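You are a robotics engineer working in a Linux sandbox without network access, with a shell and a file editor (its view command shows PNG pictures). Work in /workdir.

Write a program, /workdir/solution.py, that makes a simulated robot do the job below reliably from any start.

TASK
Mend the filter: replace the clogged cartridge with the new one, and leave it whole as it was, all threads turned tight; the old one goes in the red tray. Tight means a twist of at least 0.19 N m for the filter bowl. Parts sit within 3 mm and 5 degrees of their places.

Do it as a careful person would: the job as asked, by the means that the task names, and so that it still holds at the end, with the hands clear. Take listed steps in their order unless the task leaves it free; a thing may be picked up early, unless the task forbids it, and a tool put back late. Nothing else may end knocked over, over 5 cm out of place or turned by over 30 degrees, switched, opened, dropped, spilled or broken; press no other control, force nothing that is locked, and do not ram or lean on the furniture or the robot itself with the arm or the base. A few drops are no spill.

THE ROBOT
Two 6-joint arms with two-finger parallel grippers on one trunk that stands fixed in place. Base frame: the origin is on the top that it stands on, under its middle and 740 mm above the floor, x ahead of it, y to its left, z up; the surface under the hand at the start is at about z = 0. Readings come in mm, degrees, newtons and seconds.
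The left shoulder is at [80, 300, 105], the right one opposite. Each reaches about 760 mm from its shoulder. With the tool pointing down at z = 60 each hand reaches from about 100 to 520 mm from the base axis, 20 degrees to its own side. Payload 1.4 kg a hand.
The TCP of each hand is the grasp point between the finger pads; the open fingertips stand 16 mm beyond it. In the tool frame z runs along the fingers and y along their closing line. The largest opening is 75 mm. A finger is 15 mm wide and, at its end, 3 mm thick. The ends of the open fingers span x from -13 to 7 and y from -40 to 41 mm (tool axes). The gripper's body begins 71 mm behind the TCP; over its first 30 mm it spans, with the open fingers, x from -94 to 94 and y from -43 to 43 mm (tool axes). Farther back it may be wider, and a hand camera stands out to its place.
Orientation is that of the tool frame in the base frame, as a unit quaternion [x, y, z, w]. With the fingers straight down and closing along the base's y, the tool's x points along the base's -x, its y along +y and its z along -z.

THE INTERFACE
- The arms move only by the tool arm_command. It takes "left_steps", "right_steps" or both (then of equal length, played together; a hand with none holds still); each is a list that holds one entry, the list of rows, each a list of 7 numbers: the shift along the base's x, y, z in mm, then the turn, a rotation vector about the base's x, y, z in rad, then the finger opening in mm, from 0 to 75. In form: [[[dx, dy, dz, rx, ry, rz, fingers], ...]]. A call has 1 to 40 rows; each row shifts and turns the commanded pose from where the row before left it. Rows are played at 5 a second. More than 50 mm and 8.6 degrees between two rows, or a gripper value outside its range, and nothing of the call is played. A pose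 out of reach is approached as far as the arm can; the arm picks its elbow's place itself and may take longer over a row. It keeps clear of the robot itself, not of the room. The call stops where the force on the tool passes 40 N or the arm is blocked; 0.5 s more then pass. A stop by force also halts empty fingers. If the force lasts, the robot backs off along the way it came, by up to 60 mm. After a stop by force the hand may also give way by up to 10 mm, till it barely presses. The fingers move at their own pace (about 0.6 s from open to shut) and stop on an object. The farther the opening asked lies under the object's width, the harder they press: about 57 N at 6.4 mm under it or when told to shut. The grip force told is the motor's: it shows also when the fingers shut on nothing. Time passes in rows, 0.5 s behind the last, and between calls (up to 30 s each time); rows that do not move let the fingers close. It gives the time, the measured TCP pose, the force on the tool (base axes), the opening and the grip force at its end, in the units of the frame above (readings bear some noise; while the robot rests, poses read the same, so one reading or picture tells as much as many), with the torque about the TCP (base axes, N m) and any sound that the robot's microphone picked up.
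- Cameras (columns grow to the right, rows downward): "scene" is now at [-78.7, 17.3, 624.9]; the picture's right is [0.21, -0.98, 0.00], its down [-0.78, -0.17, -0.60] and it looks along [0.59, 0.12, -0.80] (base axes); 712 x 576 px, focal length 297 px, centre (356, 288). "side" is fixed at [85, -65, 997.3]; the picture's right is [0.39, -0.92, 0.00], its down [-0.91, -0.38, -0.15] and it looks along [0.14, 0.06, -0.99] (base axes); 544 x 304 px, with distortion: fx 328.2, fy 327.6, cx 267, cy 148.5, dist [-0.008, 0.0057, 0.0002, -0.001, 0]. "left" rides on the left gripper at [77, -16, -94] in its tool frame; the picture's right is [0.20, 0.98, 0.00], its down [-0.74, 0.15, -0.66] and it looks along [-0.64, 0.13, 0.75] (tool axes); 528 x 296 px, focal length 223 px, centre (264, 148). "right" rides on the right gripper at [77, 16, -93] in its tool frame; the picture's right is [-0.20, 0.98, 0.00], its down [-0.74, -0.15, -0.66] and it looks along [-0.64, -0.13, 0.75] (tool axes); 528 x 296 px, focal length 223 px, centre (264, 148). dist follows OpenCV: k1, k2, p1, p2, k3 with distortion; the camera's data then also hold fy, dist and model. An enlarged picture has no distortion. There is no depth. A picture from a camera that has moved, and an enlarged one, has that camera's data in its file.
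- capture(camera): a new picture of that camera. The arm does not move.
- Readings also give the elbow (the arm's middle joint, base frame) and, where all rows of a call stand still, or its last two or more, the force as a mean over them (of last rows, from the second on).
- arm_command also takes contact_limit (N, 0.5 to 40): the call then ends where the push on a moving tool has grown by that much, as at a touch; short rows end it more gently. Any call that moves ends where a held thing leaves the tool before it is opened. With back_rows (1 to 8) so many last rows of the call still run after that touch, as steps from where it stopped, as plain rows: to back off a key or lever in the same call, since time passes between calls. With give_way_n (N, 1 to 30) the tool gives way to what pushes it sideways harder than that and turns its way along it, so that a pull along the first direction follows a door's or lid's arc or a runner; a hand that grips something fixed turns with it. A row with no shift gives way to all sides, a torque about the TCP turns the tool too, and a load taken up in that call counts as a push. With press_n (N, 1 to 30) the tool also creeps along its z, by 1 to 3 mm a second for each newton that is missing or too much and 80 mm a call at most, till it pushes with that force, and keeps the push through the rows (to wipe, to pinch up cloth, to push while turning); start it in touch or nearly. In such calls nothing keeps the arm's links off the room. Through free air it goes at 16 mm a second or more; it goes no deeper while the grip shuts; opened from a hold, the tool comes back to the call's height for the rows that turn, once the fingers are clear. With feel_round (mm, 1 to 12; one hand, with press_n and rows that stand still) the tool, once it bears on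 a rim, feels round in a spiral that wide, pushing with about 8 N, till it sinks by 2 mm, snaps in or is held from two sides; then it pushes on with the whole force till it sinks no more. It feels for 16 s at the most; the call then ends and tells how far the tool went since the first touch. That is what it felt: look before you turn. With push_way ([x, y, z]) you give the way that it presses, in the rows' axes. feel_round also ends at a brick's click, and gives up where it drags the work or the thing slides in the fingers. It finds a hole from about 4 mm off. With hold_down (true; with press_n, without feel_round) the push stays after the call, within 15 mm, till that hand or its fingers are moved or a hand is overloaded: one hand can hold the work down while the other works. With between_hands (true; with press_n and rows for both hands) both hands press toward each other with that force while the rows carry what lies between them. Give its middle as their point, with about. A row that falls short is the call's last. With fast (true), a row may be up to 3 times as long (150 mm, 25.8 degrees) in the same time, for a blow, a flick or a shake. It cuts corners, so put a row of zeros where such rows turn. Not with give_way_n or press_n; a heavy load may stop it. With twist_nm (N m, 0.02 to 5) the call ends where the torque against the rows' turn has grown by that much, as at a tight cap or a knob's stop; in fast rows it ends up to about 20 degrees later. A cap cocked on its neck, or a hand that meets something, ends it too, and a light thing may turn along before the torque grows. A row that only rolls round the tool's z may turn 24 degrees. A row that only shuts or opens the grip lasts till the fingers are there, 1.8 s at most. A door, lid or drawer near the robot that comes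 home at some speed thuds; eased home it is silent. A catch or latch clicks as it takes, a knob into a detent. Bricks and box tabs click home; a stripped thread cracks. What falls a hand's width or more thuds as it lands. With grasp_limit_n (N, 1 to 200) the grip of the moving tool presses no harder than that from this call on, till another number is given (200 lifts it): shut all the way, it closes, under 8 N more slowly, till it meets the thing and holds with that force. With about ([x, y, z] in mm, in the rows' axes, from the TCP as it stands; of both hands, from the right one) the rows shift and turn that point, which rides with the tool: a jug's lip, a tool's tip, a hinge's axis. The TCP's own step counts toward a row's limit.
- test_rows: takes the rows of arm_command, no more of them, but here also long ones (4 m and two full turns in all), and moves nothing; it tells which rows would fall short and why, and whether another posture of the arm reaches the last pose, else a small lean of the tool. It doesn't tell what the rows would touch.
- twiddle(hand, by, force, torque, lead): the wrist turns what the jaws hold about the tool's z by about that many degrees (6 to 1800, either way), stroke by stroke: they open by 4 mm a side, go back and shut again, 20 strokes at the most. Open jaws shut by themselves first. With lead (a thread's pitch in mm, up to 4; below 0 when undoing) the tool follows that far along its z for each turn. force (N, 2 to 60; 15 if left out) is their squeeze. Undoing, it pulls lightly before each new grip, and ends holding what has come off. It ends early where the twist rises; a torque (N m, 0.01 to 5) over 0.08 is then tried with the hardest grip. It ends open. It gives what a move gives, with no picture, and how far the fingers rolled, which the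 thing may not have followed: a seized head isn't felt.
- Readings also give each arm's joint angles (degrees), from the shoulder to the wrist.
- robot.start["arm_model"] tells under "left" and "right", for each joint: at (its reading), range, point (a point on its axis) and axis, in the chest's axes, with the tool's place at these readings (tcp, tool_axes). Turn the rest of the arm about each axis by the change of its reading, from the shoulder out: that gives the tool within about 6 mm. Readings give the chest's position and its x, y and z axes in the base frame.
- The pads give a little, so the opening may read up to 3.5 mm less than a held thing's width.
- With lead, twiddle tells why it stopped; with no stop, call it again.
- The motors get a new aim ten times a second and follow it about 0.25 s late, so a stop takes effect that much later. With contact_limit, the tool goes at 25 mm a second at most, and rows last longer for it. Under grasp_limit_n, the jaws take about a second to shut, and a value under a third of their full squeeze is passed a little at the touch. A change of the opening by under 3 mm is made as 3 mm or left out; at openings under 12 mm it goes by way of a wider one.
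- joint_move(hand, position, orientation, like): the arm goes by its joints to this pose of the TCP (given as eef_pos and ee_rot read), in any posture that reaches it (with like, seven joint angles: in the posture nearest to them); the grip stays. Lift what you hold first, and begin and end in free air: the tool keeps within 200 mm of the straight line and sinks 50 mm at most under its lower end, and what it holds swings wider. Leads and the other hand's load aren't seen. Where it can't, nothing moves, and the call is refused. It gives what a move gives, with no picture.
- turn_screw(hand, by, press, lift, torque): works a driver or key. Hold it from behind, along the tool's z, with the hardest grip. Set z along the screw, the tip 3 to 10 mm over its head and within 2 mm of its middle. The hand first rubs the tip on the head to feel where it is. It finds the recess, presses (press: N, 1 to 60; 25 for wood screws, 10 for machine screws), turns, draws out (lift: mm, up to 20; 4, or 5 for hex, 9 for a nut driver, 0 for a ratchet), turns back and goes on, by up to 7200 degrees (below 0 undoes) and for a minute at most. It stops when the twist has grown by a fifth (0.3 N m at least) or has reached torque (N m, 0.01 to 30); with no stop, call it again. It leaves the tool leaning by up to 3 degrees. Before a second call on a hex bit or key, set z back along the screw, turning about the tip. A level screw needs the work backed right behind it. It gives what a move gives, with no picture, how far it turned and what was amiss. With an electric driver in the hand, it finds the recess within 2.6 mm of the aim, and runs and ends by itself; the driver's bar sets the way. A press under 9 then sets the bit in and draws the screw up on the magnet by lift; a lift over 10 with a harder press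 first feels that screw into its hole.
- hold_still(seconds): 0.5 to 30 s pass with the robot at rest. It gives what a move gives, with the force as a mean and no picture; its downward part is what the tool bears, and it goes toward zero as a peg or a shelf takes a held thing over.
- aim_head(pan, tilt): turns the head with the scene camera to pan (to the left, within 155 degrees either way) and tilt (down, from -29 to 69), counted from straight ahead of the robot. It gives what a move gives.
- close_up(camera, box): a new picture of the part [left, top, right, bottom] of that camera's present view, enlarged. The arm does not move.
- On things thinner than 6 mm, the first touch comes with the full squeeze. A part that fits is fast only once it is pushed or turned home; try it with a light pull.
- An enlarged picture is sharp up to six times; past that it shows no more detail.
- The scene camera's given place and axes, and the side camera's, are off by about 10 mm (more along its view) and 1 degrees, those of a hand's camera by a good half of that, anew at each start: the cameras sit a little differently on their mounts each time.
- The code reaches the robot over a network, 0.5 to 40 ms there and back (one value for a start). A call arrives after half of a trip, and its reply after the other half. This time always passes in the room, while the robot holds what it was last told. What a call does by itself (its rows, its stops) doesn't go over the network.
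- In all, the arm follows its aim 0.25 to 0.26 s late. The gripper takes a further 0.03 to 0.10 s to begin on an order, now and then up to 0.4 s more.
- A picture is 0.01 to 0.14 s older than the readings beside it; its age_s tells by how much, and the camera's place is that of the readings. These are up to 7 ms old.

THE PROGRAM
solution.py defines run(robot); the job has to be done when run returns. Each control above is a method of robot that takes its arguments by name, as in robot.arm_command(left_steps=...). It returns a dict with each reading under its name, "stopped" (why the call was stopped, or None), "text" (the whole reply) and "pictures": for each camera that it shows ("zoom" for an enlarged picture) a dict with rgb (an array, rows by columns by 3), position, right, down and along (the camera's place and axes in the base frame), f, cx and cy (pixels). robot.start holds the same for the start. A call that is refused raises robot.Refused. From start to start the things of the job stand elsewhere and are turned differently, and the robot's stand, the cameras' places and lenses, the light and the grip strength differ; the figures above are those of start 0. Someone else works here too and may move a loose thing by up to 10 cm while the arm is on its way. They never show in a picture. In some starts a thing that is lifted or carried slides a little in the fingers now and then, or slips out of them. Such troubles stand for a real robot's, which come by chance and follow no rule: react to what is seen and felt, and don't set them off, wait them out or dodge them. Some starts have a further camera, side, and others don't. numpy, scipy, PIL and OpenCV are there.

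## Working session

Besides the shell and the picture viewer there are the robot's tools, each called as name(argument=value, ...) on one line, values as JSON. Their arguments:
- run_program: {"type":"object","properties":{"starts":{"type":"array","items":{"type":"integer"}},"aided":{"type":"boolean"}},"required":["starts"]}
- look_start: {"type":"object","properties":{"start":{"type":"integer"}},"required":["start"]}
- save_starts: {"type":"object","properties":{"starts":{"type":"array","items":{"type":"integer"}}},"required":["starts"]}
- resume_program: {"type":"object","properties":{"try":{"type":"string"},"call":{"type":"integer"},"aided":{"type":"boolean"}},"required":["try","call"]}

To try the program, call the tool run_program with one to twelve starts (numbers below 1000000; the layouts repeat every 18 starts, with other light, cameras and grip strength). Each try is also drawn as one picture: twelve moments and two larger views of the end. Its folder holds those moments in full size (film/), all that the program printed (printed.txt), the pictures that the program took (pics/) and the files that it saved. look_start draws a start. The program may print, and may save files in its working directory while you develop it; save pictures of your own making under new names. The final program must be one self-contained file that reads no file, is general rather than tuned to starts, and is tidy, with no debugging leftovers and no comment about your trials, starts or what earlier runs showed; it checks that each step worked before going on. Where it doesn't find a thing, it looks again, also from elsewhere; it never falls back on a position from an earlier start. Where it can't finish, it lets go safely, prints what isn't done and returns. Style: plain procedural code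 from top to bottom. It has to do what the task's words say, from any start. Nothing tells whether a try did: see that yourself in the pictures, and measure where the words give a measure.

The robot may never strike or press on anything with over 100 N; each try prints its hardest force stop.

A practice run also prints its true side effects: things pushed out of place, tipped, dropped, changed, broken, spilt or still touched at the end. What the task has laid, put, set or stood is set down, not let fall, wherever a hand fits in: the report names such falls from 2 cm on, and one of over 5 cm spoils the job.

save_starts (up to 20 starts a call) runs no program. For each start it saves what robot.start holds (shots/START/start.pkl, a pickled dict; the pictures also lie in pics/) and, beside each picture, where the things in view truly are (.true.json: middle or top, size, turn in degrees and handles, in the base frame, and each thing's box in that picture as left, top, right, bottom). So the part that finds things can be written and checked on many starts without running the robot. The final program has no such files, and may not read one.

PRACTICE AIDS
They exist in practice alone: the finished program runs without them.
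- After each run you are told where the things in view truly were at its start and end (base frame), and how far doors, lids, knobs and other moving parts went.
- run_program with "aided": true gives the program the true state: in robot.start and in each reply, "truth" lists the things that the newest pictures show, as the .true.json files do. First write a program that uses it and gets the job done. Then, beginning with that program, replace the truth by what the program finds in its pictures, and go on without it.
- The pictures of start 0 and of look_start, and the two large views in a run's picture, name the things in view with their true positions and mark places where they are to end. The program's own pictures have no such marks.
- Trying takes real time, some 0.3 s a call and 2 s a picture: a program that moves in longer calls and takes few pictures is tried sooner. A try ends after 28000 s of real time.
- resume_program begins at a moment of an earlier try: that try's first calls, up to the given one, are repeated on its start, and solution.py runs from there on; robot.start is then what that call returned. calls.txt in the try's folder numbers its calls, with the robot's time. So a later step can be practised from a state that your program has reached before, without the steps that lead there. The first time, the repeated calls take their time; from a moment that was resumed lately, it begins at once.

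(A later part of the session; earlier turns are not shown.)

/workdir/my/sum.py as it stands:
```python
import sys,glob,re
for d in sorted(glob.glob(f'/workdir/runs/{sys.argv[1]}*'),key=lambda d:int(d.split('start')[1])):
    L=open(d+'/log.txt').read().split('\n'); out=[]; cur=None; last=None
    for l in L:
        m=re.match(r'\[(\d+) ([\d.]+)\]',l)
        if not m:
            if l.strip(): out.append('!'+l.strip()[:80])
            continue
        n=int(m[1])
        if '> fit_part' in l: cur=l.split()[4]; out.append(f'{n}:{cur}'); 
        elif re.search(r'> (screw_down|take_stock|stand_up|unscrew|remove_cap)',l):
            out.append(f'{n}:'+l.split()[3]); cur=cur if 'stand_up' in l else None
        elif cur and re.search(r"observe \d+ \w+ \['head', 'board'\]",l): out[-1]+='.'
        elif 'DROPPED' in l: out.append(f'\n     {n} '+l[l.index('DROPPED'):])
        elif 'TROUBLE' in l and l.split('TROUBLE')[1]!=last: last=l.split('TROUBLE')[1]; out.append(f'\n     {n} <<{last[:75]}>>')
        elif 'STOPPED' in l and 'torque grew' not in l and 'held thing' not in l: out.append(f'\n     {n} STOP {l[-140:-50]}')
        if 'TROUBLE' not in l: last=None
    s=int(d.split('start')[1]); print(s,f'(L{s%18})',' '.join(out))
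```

run_program(starts=[306,307,308,309,313,315,316,319,320,321,322,323], aided=true)

```text
start 306: the program ran to its end; ended at 1247 s after 801 calls; force stops 0; side effects: none; picture: runs/045_start306/film.png
truly, at the start (base frame, mm): new cartridge middle [211.0, -148.0, 47.0], turned 58.0 degrees; centring cap middle [250.0, 0.0, 126.0], turned -90.0 degrees; filter bowl middle [250.0, 0.0, 98.0], turned -90.0 degrees; clogged cartridge middle [250.0, 0.0, 91.0], turned -90.0 degrees; scrap tray top [260.0, 205.0, 16.0], turned -90.0 degrees; teal t-shirt middle [389.0, -408.0, 29.0], its own corners (two of the hem, then the upper outer ends) [[443.0, -392.0, 1.0], [431.0, -455.0, 1.0], [397.0, -508.0, 2.0], [344.0, -392.0, 1.0]], the middle of its top edge [394.0, -462.0, 27.0], 21% lying open; red tray middle [260.0, 205.0, 27.0], turned -90.0 degrees; yellow t-shirt middle [476.0, 456.0, 35.0], its own corners (two of the hem, then the upper outer ends) [[572.0, 470.0, 2.0], [485.0, 490.0, 2.0], [400.0, 523.0, 1.0], [515.0, 369.0, 1.0]], the middle of its top edge [390.0, 406.0, 9.0], 22% lying open; filter leaflet middle [567.0, 15.0, 133.0], turned -89.0 degrees; filter parts board middle [295.0, 0.0, 12.0], turned -90.0 degrees; filter head middle [250.0, 0.0, 42.0], turned -90.0 degrees
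truly, at the end (base frame, mm): new cartridge middle [250.0, 0.0, 91.0], turned 64.0 degrees; centring cap middle [251.0, 0.0, 126.0], turned 133.0 degrees; filter bowl middle [250.0, 1.0, 98.0], turned -179.0 degrees; clogged cartridge middle [259.0, 206.0, 51.0], turned 87.0 degrees; scrap tray top [261.0, 206.0, 16.0], turned -90.0 degrees; teal t-shirt middle [389.0, -408.0, 29.0], its own corners (two of the hem, then the upper outer ends) [[443.0, -392.0, 1.0], [431.0, -455.0, 1.0], [397.0, -508.0, 2.0], [344.0, -392.0, 1.0]], the middle of its top edge [394.0, -462.0, 27.0], 21% lying open; red tray middle [261.0, 206.0, 27.0], turned -90.0 degrees; yellow t-shirt middle [476.0, 456.0, 35.0], its own corners (two of the hem, then the upper outer ends) [[572.0, 470.0, 2.0], [485.0, 490.0, 2.0], [400.0, 523.0, 1.0], [515.0, 369.0, 1.0]], the middle of its top edge [390.0, 406.0, 9.0], 22% lying open; filter head middle [250.0, 1.0, 42.0], turned -90.0 degrees; filter parts board middle [296.0, 1.0, 12.0], turned -90.0 degrees
the cap does not go in
the cap does not go in
stopped in row 7 (right hand): the held thing left the tool; the commanded pose is now the measured one
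The filter is mended.

start 307: the program ran to its end; ended at 537 s after 371 calls; force stops 0; side effects: none; picture: runs/045_start307/film.png
truly, at the start (base frame, mm): new cartridge middle [303.0, -250.0, 47.0], turned -54.0 degrees; centring cap middle [300.0, 0.0, 126.0], turned -90.0 degrees; filter bowl middle [300.0, 0.0, 98.0], turned -90.0 degrees; clogged cartridge middle [300.0, 0.0, 91.0], turned -90.0 degrees; scrap tray top [310.0, 205.0, 16.0], turned -90.0 degrees; teal t-shirt middle [439.0, -408.0, 29.0], its own corners (two of the hem, then the upper outer ends) [[493.0, -392.0, 1.0], [481.0, -455.0, 1.0], [447.0, -508.0, 2.0], [394.0, -392.0, 1.0]], the middle of its top edge [444.0, -462.0, 27.0], 21% lying open; red tray middle [310.0, 205.0, 27.0], turned -90.0 degrees; yellow t-shirt middle [526.0, 456.0, 35.0], its own corners (two of the hem, then the upper outer ends) [[622.0, 470.0, 2.0], [535.0, 490.0, 2.0], [450.0, 523.0, 1.0], [565.0, 369.0, 1.0]], the middle of its top edge [440.0, 406.0, 9.0], 22% lying open; filter parts board middle [345.0, 0.0, 12.0], turned -90.0 degrees; filter head middle [300.0, 0.0, 42.0], turned -90.0 degrees; filter leaflet middle [620.0, 16.0, 133.0], turned -87.0 degrees
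truly, at the end (base frame, mm): new cartridge middle [300.0, 1.0, 91.0], turned -19.0 degrees; centring cap middle [299.0, 1.0, 126.0], turned -89.0 degrees; filter bowl middle [300.0, 1.0, 98.0], turned -58.0 degrees; clogged cartridge middle [313.0, 205.0, 51.0], turned 129.0 degrees; scrap tray top [310.0, 205.0, 16.0], turned -90.0 degrees; red tray middle [310.0, 205.0, 27.0], turned -90.0 degrees; teal t-shirt middle [439.0, -408.0, 29.0], its own corners (two of the hem, then the upper outer ends) [[493.0, -392.0, 1.0], [481.0, -455.0, 1.0], [447.0, -508.0, 2.0], [394.0, -392.0, 1.0]], the middle of its top edge [444.0, -462.0, 27.0], 21% lying open; yellow t-shirt middle [526.0, 456.0, 35.0], its own corners (two of the hem, then the upper outer ends) [[622.0, 470.0, 2.0], [535.0, 490.0, 2.0], [450.0, 523.0, 1.0], [565.0, 369.0, 1.0]], the middle of its top edge [440.0, 406.0, 9.0], 22% lying open; filter head middle [300.0, 1.0, 42.0], turned -90.0 degrees; filter parts board middle [345.0, 0.0, 12.0], turned -90.0 degrees
The filter is mended.

start 308: the program ran to its end; ended at 787 s after 595 calls; force stops 0; side effects: none; picture: runs/045_start308/film.png
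truly, at the start (base frame, mm): new cartridge middle [328.0, -241.0, 47.0], turned -56.0 degrees; centring cap middle [300.0, -50.0, 126.0], turned -90.0 degrees; filter bowl middle [300.0, -50.0, 98.0], turned -90.0 degrees; clogged cartridge middle [300.0, -50.0, 91.0], turned -90.0 degrees; scrap tray top [310.0, 155.0, 16.0], turned -90.0 degrees; yellow t-shirt middle [526.0, 406.0, 35.0], its own corners (two of the hem, then the upper outer ends) [[622.0, 420.0, 2.0], [535.0, 440.0, 2.0], [450.0, 473.0, 1.0], [565.0, 319.0, 1.0]], the middle of its top edge [440.0, 356.0, 9.0], 22% lying open; red tray middle [310.0, 155.0, 27.0], turned -90.0 degrees; teal t-shirt middle [439.0, -458.0, 29.0], its own corners (two of the hem, then the upper outer ends) [[493.0, -442.0, 1.0], [481.0, -505.0, 1.0], [447.0, -558.0, 2.0], [394.0, -442.0, 1.0]], the middle of its top edge [444.0, -512.0, 27.0], 21% lying open; filter parts board middle [345.0, -50.0, 12.0], turned -90.0 degrees; filter head middle [300.0, -50.0, 42.0], turned -90.0 degrees; filter leaflet middle [608.0, -49.0, 133.0], turned -85.0 degrees
truly, at the end (base frame, mm): new cartridge middle [299.0, -51.0, 91.0], turned -42.0 degrees; centring cap middle [299.0, -51.0, 126.0], turned -176.0 degrees; filter bowl middle [300.0, -51.0, 98.0], turned -74.0 degrees; clogged cartridge middle [309.0, 156.0, 51.0], turned 87.0 degrees; scrap tray top [310.0, 155.0, 16.0], turned -90.0 degrees; teal t-shirt middle [439.0, -458.0, 29.0], its own corners (two of the hem, then the upper outer ends) [[493.0, -442.0, 1.0], [481.0, -505.0, 1.0], [447.0, -558.0, 2.0], [394.0, -442.0, 1.0]], the middle of its top edge [444.0, -512.0, 27.0], 21% lying open; red tray middle [310.0, 155.0, 27.0], turned -90.0 degrees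; yellow t-shirt middle [526.0, 406.0, 35.0], its own corners (two of the hem, then the upper outer ends) [[622.0, 420.0, 2.0], [535.0, 440.0, 2.0], [450.0, 473.0, 1.0], [565.0, 319.0, 1.0]], the middle of its top edge [440.0, 356.0, 9.0], 22% lying open; filter head middle [300.0, -51.0, 42.0], turned -90.0 degrees; filter parts board middle [345.0, -50.0, 12.0], turned -90.0 degrees
the cap does not sit in its place
the cap does not sit in its place
The filter is mended.

start 309: the program ran to its end; ended at 594 s after 407 calls; force stops 0; side effects: none; picture: runs/045_start309/film.png
truly, at the start (base frame, mm): new cartridge middle [155.0, -82.0, 15.0], turned 83.0 degrees; centring cap middle [300.0, 0.0, 126.0], turned -90.0 degrees; filter bowl middle [300.0, 0.0, 98.0], turned -90.0 degrees; clogged cartridge middle [300.0, 0.0, 91.0], turned -90.0 degrees; scrap tray top [310.0, 205.0, 16.0], turned -90.0 degrees; teal t-shirt middle [439.0, -408.0, 29.0], its own corners (two of the hem, then the upper outer ends) [[493.0, -392.0, 1.0], [481.0, -455.0, 1.0], [447.0, -508.0, 2.0], [394.0, -392.0, 1.0]], the middle of its top edge [444.0, -462.0, 27.0], 21% lying open; red tray middle [310.0, 205.0, 27.0], turned -90.0 degrees; yellow t-shirt middle [526.0, 456.0, 35.0], its own corners (two of the hem, then the upper outer ends) [[622.0, 470.0, 2.0], [535.0, 490.0, 2.0], [450.0, 523.0, 1.0], [565.0, 369.0, 1.0]], the middle of its top edge [440.0, 406.0, 9.0], 22% lying open; filter parts board middle [345.0, 0.0, 12.0], turned -90.0 degrees; filter head middle [300.0, 0.0, 42.0], turned -90.0 degrees; filter leaflet middle [612.0, 9.0, 133.0], turned -87.0 degrees
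truly, at the end (base frame, mm): new cartridge middle [301.0, 1.0, 91.0], turned -112.0 degrees; centring cap middle [300.0, 0.0, 126.0], turned -88.0 degrees; filter bowl middle [300.0, 0.0, 98.0], turned -64.0 degrees; clogged cartridge middle [306.0, 206.0, 51.0], turned 129.0 degrees; scrap tray top [310.0, 205.0, 16.0], turned -90.0 degrees; teal t-shirt middle [439.0, -408.0, 29.0], its own corners (two of the hem, then the upper outer ends) [[493.0, -392.0, 1.0], [481.0, -455.0, 1.0], [447.0, -508.0, 2.0], [394.0, -392.0, 1.0]], the middle of its top edge [444.0, -462.0, 27.0], 21% lying open; red tray middle [310.0, 205.0, 27.0], turned -90.0 degrees; yellow t-shirt middle [526.0, 456.0, 35.0], its own corners (two of the hem, then the upper outer ends) [[622.0, 470.0, 2.0], [535.0, 490.0, 2.0], [450.0, 523.0, 1.0], [565.0, 369.0, 1.0]], the middle of its top edge [440.0, 406.0, 9.0], 22% lying open; filter head middle [300.0, 0.0, 42.0], turned -90.0 degrees; filter parts board middle [345.0, 0.0, 12.0], turned -90.0 degrees
The filter is mended.

start 313: the program ran to its end; ended at 539 s after 378 calls; force stops 0; side effects: none; picture: runs/045_start313/film.png
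truly, at the start (base frame, mm): new cartridge middle [246.0, -207.0, 47.0], turned 12.0 degrees; centring cap middle [250.0, 50.0, 126.0], turned -90.0 degrees; filter bowl middle [250.0, 50.0, 98.0], turned -90.0 degrees; clogged cartridge middle [250.0, 50.0, 91.0], turned -90.0 degrees; scrap tray top [260.0, 255.0, 16.0], turned -90.0 degrees; teal t-shirt middle [389.0, -358.0, 29.0], its own corners (two of the hem, then the upper outer ends) [[443.0, -342.0, 1.0], [431.0, -405.0, 1.0], [397.0, -458.0, 2.0], [344.0, -342.0, 1.0]], the middle of its top edge [394.0, -412.0, 27.0], 21% lying open; red tray middle [260.0, 255.0, 27.0], turned -90.0 degrees; yellow t-shirt middle [476.0, 506.0, 35.0], its own corners (two of the hem, then the upper outer ends) [[572.0, 520.0, 2.0], [485.0, 540.0, 2.0], [400.0, 573.0, 1.0], [515.0, 419.0, 1.0]], the middle of its top edge [390.0, 456.0, 9.0], 22% lying open; filter parts board middle [295.0, 50.0, 12.0], turned -90.0 degrees; filter head middle [250.0, 50.0, 42.0], turned -90.0 degrees; filter leaflet middle [567.0, 43.0, 133.0], turned -89.0 degrees
truly, at the end (base frame, mm): new cartridge middle [251.0, 49.0, 91.0], turned 46.0 degrees; centring cap middle [251.0, 49.0, 126.0], turned -91.0 degrees; filter bowl middle [251.0, 50.0, 98.0], turned -63.0 degrees; clogged cartridge middle [257.0, 254.0, 51.0], turned 109.0 degrees; scrap tray top [260.0, 255.0, 16.0], turned -90.0 degrees; teal t-shirt middle [389.0, -358.0, 29.0], its own corners (two of the hem, then the upper outer ends) [[443.0, -342.0, 1.0], [431.0, -405.0, 1.0], [397.0, -458.0, 2.0], [344.0, -342.0, 1.0]], the middle of its top edge [394.0, -412.0, 27.0], 21% lying open; red tray middle [260.0, 255.0, 27.0], turned -90.0 degrees; yellow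 t-shirt middle [476.0, 506.0, 35.0], its own corners (two of the hem, then the upper outer ends) [[572.0, 520.0, 2.0], [485.0, 540.0, 2.0], [400.0, 573.0, 1.0], [515.0, 419.0, 1.0]], the middle of its top edge [390.0, 456.0, 9.0], 22% lying open; filter head middle [251.0, 50.0, 42.0], turned -90.0 degrees; filter parts board middle [295.0, 50.0, 12.0], turned -90.0 degrees; filter leaflet middle [567.0, 43.0, 133.0], turned -89.0 degrees
The filter is mended.

start 315: the program ran to its end; ended at 506 s after 363 calls; force stops 0; side effects: none; picture: runs/045_start315/film.png
truly, at the start (base frame, mm): new cartridge middle [167.0, -242.0, 47.0], turned -33.0 degrees; centring cap middle [250.0, -50.0, 126.0], turned -90.0 degrees; filter bowl middle [250.0, -50.0, 98.0], turned -90.0 degrees; clogged cartridge middle [250.0, -50.0, 91.0], turned -90.0 degrees; scrap tray top [260.0, 155.0, 16.0], turned -90.0 degrees; yellow t-shirt middle [476.0, 406.0, 35.0], its own corners (two of the hem, then the upper outer ends) [[572.0, 420.0, 2.0], [485.0, 440.0, 2.0], [400.0, 473.0, 1.0], [515.0, 319.0, 1.0]], the middle of its top edge [390.0, 356.0, 9.0], 22% lying open; teal t-shirt middle [389.0, -458.0, 29.0], its own corners (two of the hem, then the upper outer ends) [[443.0, -442.0, 1.0], [431.0, -505.0, 1.0], [397.0, -558.0, 2.0], [344.0, -442.0, 1.0]], the middle of its top edge [394.0, -512.0, 27.0], 21% lying open; red tray middle [260.0, 155.0, 27.0], turned -90.0 degrees; filter parts board middle [295.0, -50.0, 12.0], turned -90.0 degrees; filter head middle [250.0, -50.0, 42.0], turned -90.0 degrees; filter leaflet middle [568.0, -30.0, 133.0], turned -88.0 degrees
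truly, at the end (base frame, mm): new cartridge middle [251.0, -50.0, 91.0], turned 32.0 degrees; centring cap middle [250.0, -51.0, 126.0], turned -87.0 degrees; filter bowl middle [250.0, -50.0, 98.0], turned -71.0 degrees; clogged cartridge middle [258.0, 155.0, 51.0], turned 85.0 degrees; scrap tray top [260.0, 155.0, 16.0], turned -90.0 degrees; teal t-shirt middle [389.0, -458.0, 29.0], its own corners (two of the hem, then the upper outer ends) [[443.0, -442.0, 1.0], [431.0, -505.0, 1.0], [397.0, -558.0, 2.0], [344.0, -442.0, 1.0]], the middle of its top edge [394.0, -512.0, 27.0], 21% lying open; yellow t-shirt middle [476.0, 406.0, 35.0], its own corners (two of the hem, then the upper outer ends) [[572.0, 420.0, 2.0], [485.0, 440.0, 2.0], [400.0, 473.0, 1.0], [515.0, 319.0, 1.0]], the middle of its top edge [390.0, 356.0, 9.0], 22% lying open; red tray middle [260.0, 155.0, 27.0], turned -90.0 degrees; filter head middle [250.0, -50.0, 42.0], turned -90.0 degrees; filter parts board middle [295.0, -50.0, 12.0], turned -90.0 degrees
The filter is mended.

start 316: the program ran to its end; ended at 567 s after 411 calls; force stops 0; side effects: none; picture: runs/045_start316/film.png
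truly, at the start (base frame, mm): new cartridge middle [295.0, -272.0, 47.0], turned 99.0 degrees; centring cap middle [250.0, -100.0, 126.0], turned -90.0 degrees; filter bowl middle [250.0, -100.0, 98.0], turned -90.0 degrees; clogged cartridge middle [250.0, -100.0, 91.0], turned -90.0 degrees; scrap tray top [260.0, 105.0, 16.0], turned -90.0 degrees; yellow t-shirt middle [476.0, 356.0, 35.0], its own corners (two of the hem, then the upper outer ends) [[572.0, 370.0, 2.0], [485.0, 390.0, 2.0], [400.0, 423.0, 1.0], [515.0, 269.0, 1.0]], the middle of its top edge [390.0, 306.0, 9.0], 22% lying open; teal t-shirt middle [389.0, -508.0, 29.0], its own corners (two of the hem, then the upper outer ends) [[443.0, -492.0, 1.0], [431.0, -555.0, 1.0], [397.0, -608.0, 2.0], [344.0, -492.0, 1.0]], the middle of its top edge [394.0, -562.0, 27.0], 21% lying open; filter parts board middle [295.0, -100.0, 12.0], turned -90.0 degrees; red tray middle [260.0, 105.0, 27.0], turned -90.0 degrees; filter leaflet middle [565.0, -94.0, 133.0], turned -92.0 degrees; filter head middle [250.0, -100.0, 42.0], turned -90.0 degrees
truly, at the end (base frame, mm): new cartridge middle [250.0, -99.0, 91.0], turned 133.0 degrees; centring cap middle [251.0, -99.0, 126.0], turned -95.0 degrees; filter bowl middle [250.0, -100.0, 98.0], turned -62.0 degrees; clogged cartridge middle [258.0, 105.0, 51.0], turned 74.0 degrees; scrap tray top [260.0, 105.0, 16.0], turned -90.0 degrees; teal t-shirt middle [389.0, -508.0, 29.0], its own corners (two of the hem, then the upper outer ends) [[443.0, -492.0, 1.0], [431.0, -555.0, 1.0], [397.0, -608.0, 2.0], [344.0, -492.0, 1.0]], the middle of its top edge [394.0, -562.0, 27.0], 21% lying open; yellow t-shirt middle [476.0, 356.0, 35.0], its own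 corners (two of the hem, then the upper outer ends) [[572.0, 370.0, 2.0], [485.0, 390.0, 2.0], [400.0, 423.0, 1.0], [515.0, 269.0, 1.0]], the middle of its top edge [390.0, 306.0, 9.0], 22% lying open; red tray middle [260.0, 105.0, 27.0], turned -90.0 degrees; filter head middle [250.0, -100.0, 42.0], turned -90.0 degrees; filter parts board middle [295.0, -100.0, 12.0], turned -90.0 degrees; filter leaflet middle [565.0, -94.0, 133.0], turned -92.0 degrees
the bowl is not where it was
stopped in row 5 (right hand): the held thing left the tool; the commanded pose is now the measured one
the bowl slipped out of the fingers
The filter is mended.

start 319: the program ran to its end; ended at 533 s after 449 calls; force stops 0; side effects: none; picture: runs/045_start319/film.png
truly, at the start (base frame, mm): new cartridge middle [150.0, -200.0, 16.0], turned 85.0 degrees; centring cap middle [300.0, -50.0, 126.0], turned -90.0 degrees; filter bowl middle [300.0, -50.0, 98.0], turned -90.0 degrees; clogged cartridge middle [300.0, -50.0, 91.0], turned -90.0 degrees; scrap tray top [310.0, 155.0, 16.0], turned -90.0 degrees; yellow t-shirt middle [526.0, 406.0, 35.0], its own corners (two of the hem, then the upper outer ends) [[622.0, 420.0, 2.0], [535.0, 440.0, 2.0], [450.0, 473.0, 1.0], [565.0, 319.0, 1.0]], the middle of its top edge [440.0, 356.0, 9.0], 22% lying open; red tray middle [310.0, 155.0, 27.0], turned -90.0 degrees; teal t-shirt middle [439.0, -458.0, 29.0], its own corners (two of the hem, then the upper outer ends) [[493.0, -442.0, 1.0], [481.0, -505.0, 1.0], [447.0, -558.0, 2.0], [394.0, -442.0, 1.0]], the middle of its top edge [444.0, -512.0, 27.0], 21% lying open; filter parts board middle [345.0, -50.0, 12.0], turned -90.0 degrees; filter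 head middle [300.0, -50.0, 42.0], turned -90.0 degrees; filter leaflet middle [623.0, -50.0, 133.0], turned -92.0 degrees
truly, at the end (base frame, mm): new cartridge middle [96.0, -147.0, 16.0], turned -4.0 degrees; centring cap middle [243.0, -319.0, 20.0], turned -123.0 degrees; filter bowl middle [378.0, -214.0, 53.0], turned -90.0 degrees; clogged cartridge middle [309.0, 155.0, 51.0], turned 90.0 degrees; scrap tray top [310.0, 155.0, 16.0], turned -90.0 degrees; filter head middle [301.0, -50.0, 42.0], turned -90.0 degrees; teal t-shirt middle [439.0, -458.0, 29.0], its own corners (two of the hem, then the upper outer ends) [[493.0, -442.0, 1.0], [481.0, -505.0, 1.0], [447.0, -558.0, 2.0], [394.0, -442.0, 1.0]], the middle of its top edge [444.0, -512.0, 27.0], 21% lying open; filter parts board middle [345.0, -50.0, 12.0], turned -90.0 degrees; red tray middle [310.0, 155.0, 27.0], turned -90.0 degrees
the new cartridge is not where it was
out of reach
out of reach
out of reach
out of reach
out of reach
out of reach
out of reach
out of reach
out of reach
out of reach
out of reach
out of reach
out of reach
out of reach
out of reach
out of reach
out of reach
Not done: the new cartridge in its place, the cap on it, the bowl screwed tight

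start 320: the program ran to its end; ended at 535 s after 363 calls; force stops 0; side effects: none; picture: runs/045_start320/film.png
truly, at the start (base frame, mm): new cartridge middle [242.0, -97.0, 47.0], turned -29.0 degrees; centring cap middle [300.0, 50.0, 126.0], turned -90.0 degrees; filter bowl middle [300.0, 50.0, 98.0], turned -90.0 degrees; clogged cartridge middle [300.0, 50.0, 91.0], turned -90.0 degrees; scrap tray top [310.0, 255.0, 16.0], turned -90.0 degrees; teal t-shirt middle [439.0, -358.0, 29.0], its own corners (two of the hem, then the upper outer ends) [[493.0, -342.0, 1.0], [481.0, -405.0, 1.0], [447.0, -458.0, 2.0], [394.0, -342.0, 1.0]], the middle of its top edge [444.0, -412.0, 27.0], 21% lying open; red tray middle [310.0, 255.0, 27.0], turned -90.0 degrees; yellow t-shirt middle [526.0, 506.0, 35.0], its own corners (two of the hem, then the upper outer ends) [[622.0, 520.0, 2.0], [535.0, 540.0, 2.0], [450.0, 573.0, 1.0], [565.0, 419.0, 1.0]], the middle of its top edge [440.0, 456.0, 9.0], 22% lying open; filter parts board middle [345.0, 50.0, 12.0], turned -90.0 degrees; filter head middle [300.0, 50.0, 42.0], turned -90.0 degrees; filter leaflet middle [626.0, 70.0, 133.0], turned -92.0 degrees
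truly, at the end (base frame, mm): new cartridge middle [300.0, 50.0, 91.0], turned -41.0 degrees; centring cap middle [299.0, 50.0, 126.0], turned -106.0 degrees; filter bowl middle [301.0, 49.0, 98.0], turned -39.0 degrees; clogged cartridge middle [309.0, 255.0, 51.0], turned 142.0 degrees; scrap tray top [310.0, 255.0, 16.0], turned -90.0 degrees; red tray middle [310.0, 255.0, 27.0], turned -90.0 degrees; teal t-shirt middle [439.0, -358.0, 29.0], its own corners (two of the hem, then the upper outer ends) [[493.0, -342.0, 1.0], [481.0, -405.0, 1.0], [447.0, -458.0, 2.0], [394.0, -342.0, 1.0]], the middle of its top edge [444.0, -412.0, 27.0], 21% lying open; yellow t-shirt middle [526.0, 506.0, 35.0], its own corners (two of the hem, then the upper outer ends) [[622.0, 520.0, 2.0], [535.0, 540.0, 2.0], [450.0, 573.0, 1.0], [565.0, 419.0, 1.0]], the middle of its top edge [440.0, 456.0, 9.0], 22% lying open; filter head middle [301.0, 49.0, 42.0], turned -90.0 degrees; filter parts board middle [345.0, 50.0, 12.0], turned -90.0 degrees
the filter was not found
The filter is mended.

start 321: the program ran to its end; ended at 538 s after 396 calls; force stops 0; side effects: none; picture: runs/045_start321/film.png
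truly, at the start (base frame, mm): new cartridge middle [390.0, -94.0, 47.0], turned 124.0 degrees; centring cap middle [300.0, -100.0, 126.0], turned -90.0 degrees; filter bowl middle [300.0, -100.0, 98.0], turned -90.0 degrees; clogged cartridge middle [300.0, -100.0, 91.0], turned -90.0 degrees; scrap tray top [310.0, 105.0, 16.0], turned -90.0 degrees; yellow t-shirt middle [526.0, 356.0, 35.0], its own corners (two of the hem, then the upper outer ends) [[622.0, 370.0, 2.0], [535.0, 390.0, 2.0], [450.0, 423.0, 1.0], [565.0, 269.0, 1.0]], the middle of its top edge [440.0, 306.0, 9.0], 22% lying open; red tray middle [310.0, 105.0, 27.0], turned -90.0 degrees; filter parts board middle [345.0, -100.0, 12.0], turned -90.0 degrees; teal t-shirt middle [439.0, -508.0, 29.0], its own corners (two of the hem, then the upper outer ends) [[493.0, -492.0, 1.0], [481.0, -555.0, 1.0], [447.0, -608.0, 2.0], [394.0, -492.0, 1.0]], the middle of its top edge [444.0, -562.0, 27.0], 21% lying open; filter head middle [300.0, -100.0, 42.0], turned -90.0 degrees; filter leaflet middle [612.0, -104.0, 133.0], turned -89.0 degrees
truly, at the end (base frame, mm): new cartridge middle [300.0, -100.0, 91.0], turned 133.0 degrees; centring cap middle [299.0, -101.0, 126.0], turned -95.0 degrees; filter bowl middle [300.0, -100.0, 98.0], turned -62.0 degrees; clogged cartridge middle [308.0, 107.0, 51.0], turned 84.0 degrees; scrap tray top [310.0, 105.0, 16.0], turned -90.0 degrees; teal t-shirt middle [439.0, -508.0, 29.0], its own corners (two of the hem, then the upper outer ends) [[493.0, -492.0, 1.0], [481.0, -555.0, 1.0], [447.0, -608.0, 2.0], [394.0, -492.0, 1.0]], the middle of its top edge [444.0, -562.0, 27.0], 21% lying open; yellow t-shirt middle [526.0, 356.0, 35.0], its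 own corners (two of the hem, then the upper outer ends) [[622.0, 370.0, 2.0], [535.0, 390.0, 2.0], [450.0, 423.0, 1.0], [565.0, 269.0, 1.0]], the middle of its top edge [440.0, 306.0, 9.0], 22% lying open; red tray middle [310.0, 105.0, 27.0], turned -90.0 degrees; filter head middle [300.0, -100.0, 42.0], turned -90.0 degrees; filter parts board middle [345.0, -100.0, 12.0], turned -90.0 degrees; filter leaflet middle [612.0, -104.0, 133.0], turned -89.0 degrees
the bowl is not where it was
stopped in row 3 (right hand): the held thing left the tool; the commanded pose is now the measured one
The filter is mended.

start 322: the program ran to its end; ended at 764 s after 474 calls; force stops 0; side effects: none; picture: runs/045_start322/film.png
truly, at the start (base frame, mm): new cartridge middle [321.0, -231.0, 47.0], turned -40.0 degrees; centring cap middle [250.0, -100.0, 126.0], turned -90.0 degrees; filter bowl middle [250.0, -100.0, 98.0], turned -90.0 degrees; clogged cartridge middle [250.0, -100.0, 91.0], turned -90.0 degrees; scrap tray top [260.0, 105.0, 16.0], turned -90.0 degrees; yellow t-shirt middle [476.0, 356.0, 35.0], its own corners (two of the hem, then the upper outer ends) [[572.0, 370.0, 2.0], [485.0, 390.0, 2.0], [400.0, 423.0, 1.0], [515.0, 269.0, 1.0]], the middle of its top edge [390.0, 306.0, 9.0], 22% lying open; teal t-shirt middle [389.0, -508.0, 29.0], its own corners (two of the hem, then the upper outer ends) [[443.0, -492.0, 1.0], [431.0, -555.0, 1.0], [397.0, -608.0, 2.0], [344.0, -492.0, 1.0]], the middle of its top edge [394.0, -562.0, 27.0], 21% lying open; filter parts board middle [295.0, -100.0, 12.0], turned -90.0 degrees; red tray middle [260.0, 105.0, 27.0], turned -90.0 degrees; filter head middle [250.0,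 -100.0, 42.0], turned -90.0 degrees; filter leaflet middle [582.0, -94.0, 133.0], turned -91.0 degrees
truly, at the end (base frame, mm): new cartridge middle [250.0, -99.0, 91.0], turned -5.0 degrees; centring cap middle [250.0, -100.0, 126.0], turned -89.0 degrees; filter bowl middle [250.0, -100.0, 98.0], turned -102.0 degrees; clogged cartridge middle [259.0, 106.0, 51.0], turned 105.0 degrees; scrap tray top [260.0, 105.0, 16.0], turned -90.0 degrees; yellow t-shirt middle [476.0, 356.0, 35.0], its own corners (two of the hem, then the upper outer ends) [[572.0, 370.0, 2.0], [485.0, 390.0, 2.0], [400.0, 423.0, 1.0], [515.0, 269.0, 1.0]], the middle of its top edge [390.0, 306.0, 9.0], 22% lying open; teal t-shirt middle [389.0, -508.0, 29.0], its own corners (two of the hem, then the upper outer ends) [[443.0, -492.0, 1.0], [431.0, -555.0, 1.0], [397.0, -608.0, 2.0], [344.0, -492.0, 1.0]], the middle of its top edge [394.0, -562.0, 27.0], 21% lying open; red tray middle [260.0, 105.0, 27.0], turned -90.0 degrees; filter head middle [250.0, -100.0, 42.0], turned -90.0 degrees; filter parts board middle [295.0, -100.0, 12.0], turned -90.0 degrees; filter leaflet middle [582.0, -94.0, 133.0], turned -91.0 degrees
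the bowl is not where it was
the bowl is not where it was
The filter is mended.

start 323: the program ran to its end; ended at 511 s after 360 calls; force stops 0; side effects: none; picture: runs/045_start323/film.png
truly, at the start (base frame, mm): new cartridge middle [220.0, -152.0, 47.0], turned 103.0 degrees; centring cap middle [250.0, 0.0, 126.0], turned -90.0 degrees; filter bowl middle [250.0, 0.0, 98.0], turned -90.0 degrees; clogged cartridge middle [250.0, 0.0, 91.0], turned -90.0 degrees; scrap tray top [260.0, 205.0, 16.0], turned -90.0 degrees; teal t-shirt middle [389.0, -408.0, 29.0], its own corners (two of the hem, then the upper outer ends) [[443.0, -392.0, 1.0], [431.0, -455.0, 1.0], [397.0, -508.0, 2.0], [344.0, -392.0, 1.0]], the middle of its top edge [394.0, -462.0, 27.0], 21% lying open; red tray middle [260.0, 205.0, 27.0], turned -90.0 degrees; yellow t-shirt middle [476.0, 456.0, 35.0], its own corners (two of the hem, then the upper outer ends) [[572.0, 470.0, 2.0], [485.0, 490.0, 2.0], [400.0, 523.0, 1.0], [515.0, 369.0, 1.0]], the middle of its top edge [390.0, 406.0, 9.0], 22% lying open; filter leaflet middle [562.0, -17.0, 133.0], turned -86.0 degrees; filter parts board middle [295.0, 0.0, 12.0], turned -90.0 degrees; filter head middle [250.0, 0.0, 42.0], turned -90.0 degrees
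truly, at the end (base frame, mm): new cartridge middle [249.0, 0.0, 91.0], turned 113.0 degrees; centring cap middle [249.0, 0.0, 126.0], turned -93.0 degrees; filter bowl middle [250.0, 0.0, 98.0], turned -61.0 degrees; clogged cartridge middle [261.0, 206.0, 51.0], turned 125.0 degrees; scrap tray top [260.0, 205.0, 16.0], turned -90.0 degrees; teal t-shirt middle [389.0, -408.0, 29.0], its own corners (two of the hem, then the upper outer ends) [[443.0, -392.0, 1.0], [431.0, -455.0, 1.0], [397.0, -508.0, 2.0], [344.0, -392.0, 1.0]], the middle of its top edge [394.0, -462.0, 27.0], 21% lying open; red tray middle [260.0, 205.0, 27.0], turned -90.0 degrees; yellow t-shirt middle [476.0, 456.0, 35.0], its own corners (two of the hem, then the upper outer ends) [[572.0, 470.0, 2.0], [485.0, 490.0, 2.0], [400.0, 523.0, 1.0], [515.0, 369.0, 1.0]], the middle of its top edge [390.0, 406.0, 9.0], 22% lying open; filter head middle [250.0, 0.0, 42.0], turned -90.0 degrees; filter parts board middle [295.0, 0.0, 12.0], turned -90.0 degrees
The filter is mended.
```

```bash
cd /workdir; python3 my/sum.py 045 | cut -c1-260 | awk '!seen[substr($0,10)]++'; grep -n "TEXT\|STOPPED" runs/045_start319/log.txt | head -12 | cut -c1-500; cat my/w.sh
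```

```text
306 (L0) 27:unscrew 129:remove_cap 188:new 188:stand_up... 215:cap 215:stand_up......... 
     300 << the cap does not go in>> 300:take_stock 374:cap 374:stand_up......... 
     466 << the cap does not go in>> 466:take_stock 492:cap 492:stand_up........ 580:bowl 580:stand_up.... 
     645 << stopped in row 7 (right hand): the held thing left the tool; the commanded>> 645:take_stock 659:bowl 659:stand_up...... 731:screw_down 797:take_stock
307 (L1) 27:unscrew 121:remove_cap 184:new 184:stand_up... 211:cap 211:stand_up..... 274:bowl 274:stand_up... 302:screw_down 367:take_stock
308 (L2) 27:unscrew 119:remove_cap 182:new 182:stand_up... 208:cap 208:stand_up... 
     242 << the cap does not sit in its place>> 242:take_stock 253:cap 253:stand_up... 
     291 << the cap does not sit in its place>> 291:take_stock 306:new 306:stand_up...... 385:cap 385:stand_up........ 493:bowl 493:stand_up... 524:screw_down 591:take_stock
309 (L3) 27:unscrew 118:remove_cap 184:new 184:stand_up...... 257:cap 257:stand_up.... 306:bowl 306:stand_up... 338:screw_down 403:take_stock
313 (L7) 27:unscrew 122:remove_cap 184:new 184:stand_up... 211:cap 211:stand_up..... 274:bowl 274:stand_up... 310:screw_down 374:take_stock
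315 (L9) 27:unscrew 126:remove_cap 189:new 189:stand_up... 218:cap 218:stand_up.... 264:bowl 264:stand_up... 294:screw_down 359:take_stock
316 (L10) 27:unscrew 
     100 << the bowl is not where it was>> 100:take_stock 
     123 << stopped in row 5 (right hand): the held thing left the tool; the commanded>> 123:take_stock 
     126 << the bowl slipped out of the fingers>> 126:take_stock 160:remove_cap 221:new 221:stand_up... 250:cap 250:stand_up... 288:bowl 288:stand_up..... 344:screw_down 407:take_stock
319 (L13) 27:unscrew 130:remove_cap 189:new 189:stand_up. 
     193 << the new cartridge is not where it was>> 193:take_stock 206:new 206:stand_up. 
     211 << out of reach>> 211:take_stock 221:new 221:stand_up 
     223 << out of reach>> 223:take_stock 233:new 233:stand_up. 
     238 << out of reach>> 238:take_stock 248:new 248:stand_up. 
     258 << out of reach>> 258:take_stock 268:new 268:stand_up. 
     274 << out of reach>> 274:take_stock 284:new 284:stand_up 
     286 << out of reach>> 286:take_stock 296:new 296:stand_up. 
     302 << out of reach>> 302:take_stock 312:new 312:stand_up. 
     318 << out of reach>> 318:take_stock 328:new 328:stand_up 
     330 << out of reach>> 330:take_stock 340:new 340:stand_up. 
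     346 << out of reach>> 346:take_stock 356:new 356:stand_up. 
     365 << out of reach>> 365:take_stock 375:new 375:stand_up. 
     381 << out of reach>> 381:take_stock 391:new 391:stand_up 
     393 << out of reach>> 393:take_stock 403:new 403:stand_up. 
     409 << out of reach>> 409:take_stock 419:new 419:stand_up. 
     424 << out of reach>> 424:take_stock 434:new 434:stand_up 
     436 << out of reach>> 436:take_stock 446:new 446:stand_up 
     448 << out of reach>>
320 (L14) 
     9 << the filter was not found>> 36:unscrew 129:remove_cap 194:new 194:stand_up... 226:cap 226:stand_up... 264:bowl 264:stand_up... 293:screw_down 359:take_stock
     110 << the bowl is not where it was>> 110:take_stock 144:remove_cap 203:new 203:stand_up... 229:cap 229:stand_up. 
     239 << stopped in row 3 (right hand): the held thing left the tool; the commanded>> 239:take_stock 257:cap 257:stand_up.... 300:bowl 300:stand_up... 327:screw_down 392:take_stock
322 (L16) 27:unscrew 130:remove_cap 192:new 192:stand_up... 218:cap 218:stand_up... 256:bowl 256:stand_up. 
     260 << the bowl is not where it was>> 260:take_stock 281:bowl 281:stand_up.... 
     324 << the bowl is not where it was>> 324:take_stock 338:bowl 338:stand_up...... 409:screw_down 470:take_stock
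323 (L17) 27:unscrew 122:remove_cap 187:new 187:stand_up... 216:cap 216:stand_up... 261:bowl 261:stand_up... 292:screw_down 356:take_stock
219:[211 282.3]     TEXT ['left hand out of reach, approached as far as the arm can: row 2 (row 2: the arm would meet the other arm; short by 5.0 mm and 0.0 degrees)']
244:[223 292.0]     TEXT ['left hand out of reach, approached as far as the arm can: row 24 (row 24: the arm would meet the other arm; short by 6.0 mm and 1.0 degrees)']
271:[238 311.4]     TEXT ['left hand out of reach, approached as far as the arm can: row 2 (row 2: the arm would meet the other arm; short by 3.0 mm and 0.0 degrees)']
299:[258 330.5]     TEXT ['left hand out of reach, approached as far as the arm can: row 1 (row 1: the arm would meet the other arm; short by 9.0 mm and 0.0 degrees)']
326:[274 346.5]     TEXT ['left hand out of reach, approached as far as the arm can: row 1 (row 1: the arm would meet the other arm; short by 4.0 mm and 0.0 degrees)']
351:[286 356.0]     TEXT ['left hand out of reach, approached as far as the arm can: row 24 (row 24: the arm would meet the other arm; short by 5.0 mm and 1.0 degrees)']
378:[302 376.7]     TEXT ['left hand out of reach, approached as far as the arm can: row 1 (row 1: the arm would meet the other arm; short by 3.0 mm and 0.0 degrees)']
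406:[318 392.9]     TEXT ['left hand out of reach, approached as far as the arm can: row 1 (row 1: the arm would meet the other arm; short by 9.0 mm and 0.0 degrees)']
431:[330 402.7]     TEXT ['left hand out of reach, approached as far as the arm can: row 24 (row 24: the arm would meet the other arm; short by 4.0 mm and 0.0 degrees)']
458:[346 423.5]     TEXT ['left hand out of reach, approached as far as the arm can: row 1 (row 1: the arm would meet the other arm; short by 5.0 mm and 1.0 degrees)']
485:[365 441.9]     TEXT ['left hand out of reach, approached as far as the arm can: row 1 (row 1: the arm would meet the other arm; short by 3.0 mm and 0.0 degrees)']
512:[381 458.0]     TEXT ['left hand out of reach, approached as far as the arm can: row 1 (row 1: the arm would meet the other arm; short by 4.0 mm and 0.0 degrees)']
#!/bin/bash
# w.sh RUN a b [grep]
awk -F'[][ ]' -v a=$2 -v b=$3 '$2>=a && $2<=b' /workdir/runs/$1/log.txt | grep -v "> rest" | sed -E 's/ T \[[^]]*\]//; s/\[[-0-9. ]*\] \[[-0-9. ]*\] (cap|new|bowl|old):/\1:/; s/  +/ /g; s/^\[([0-9]+) [0-9.]+\]/\1/; s/ q \[.*//' | grep -E "${4:-.}" | cut -c1-${5:-150} | uniq
```

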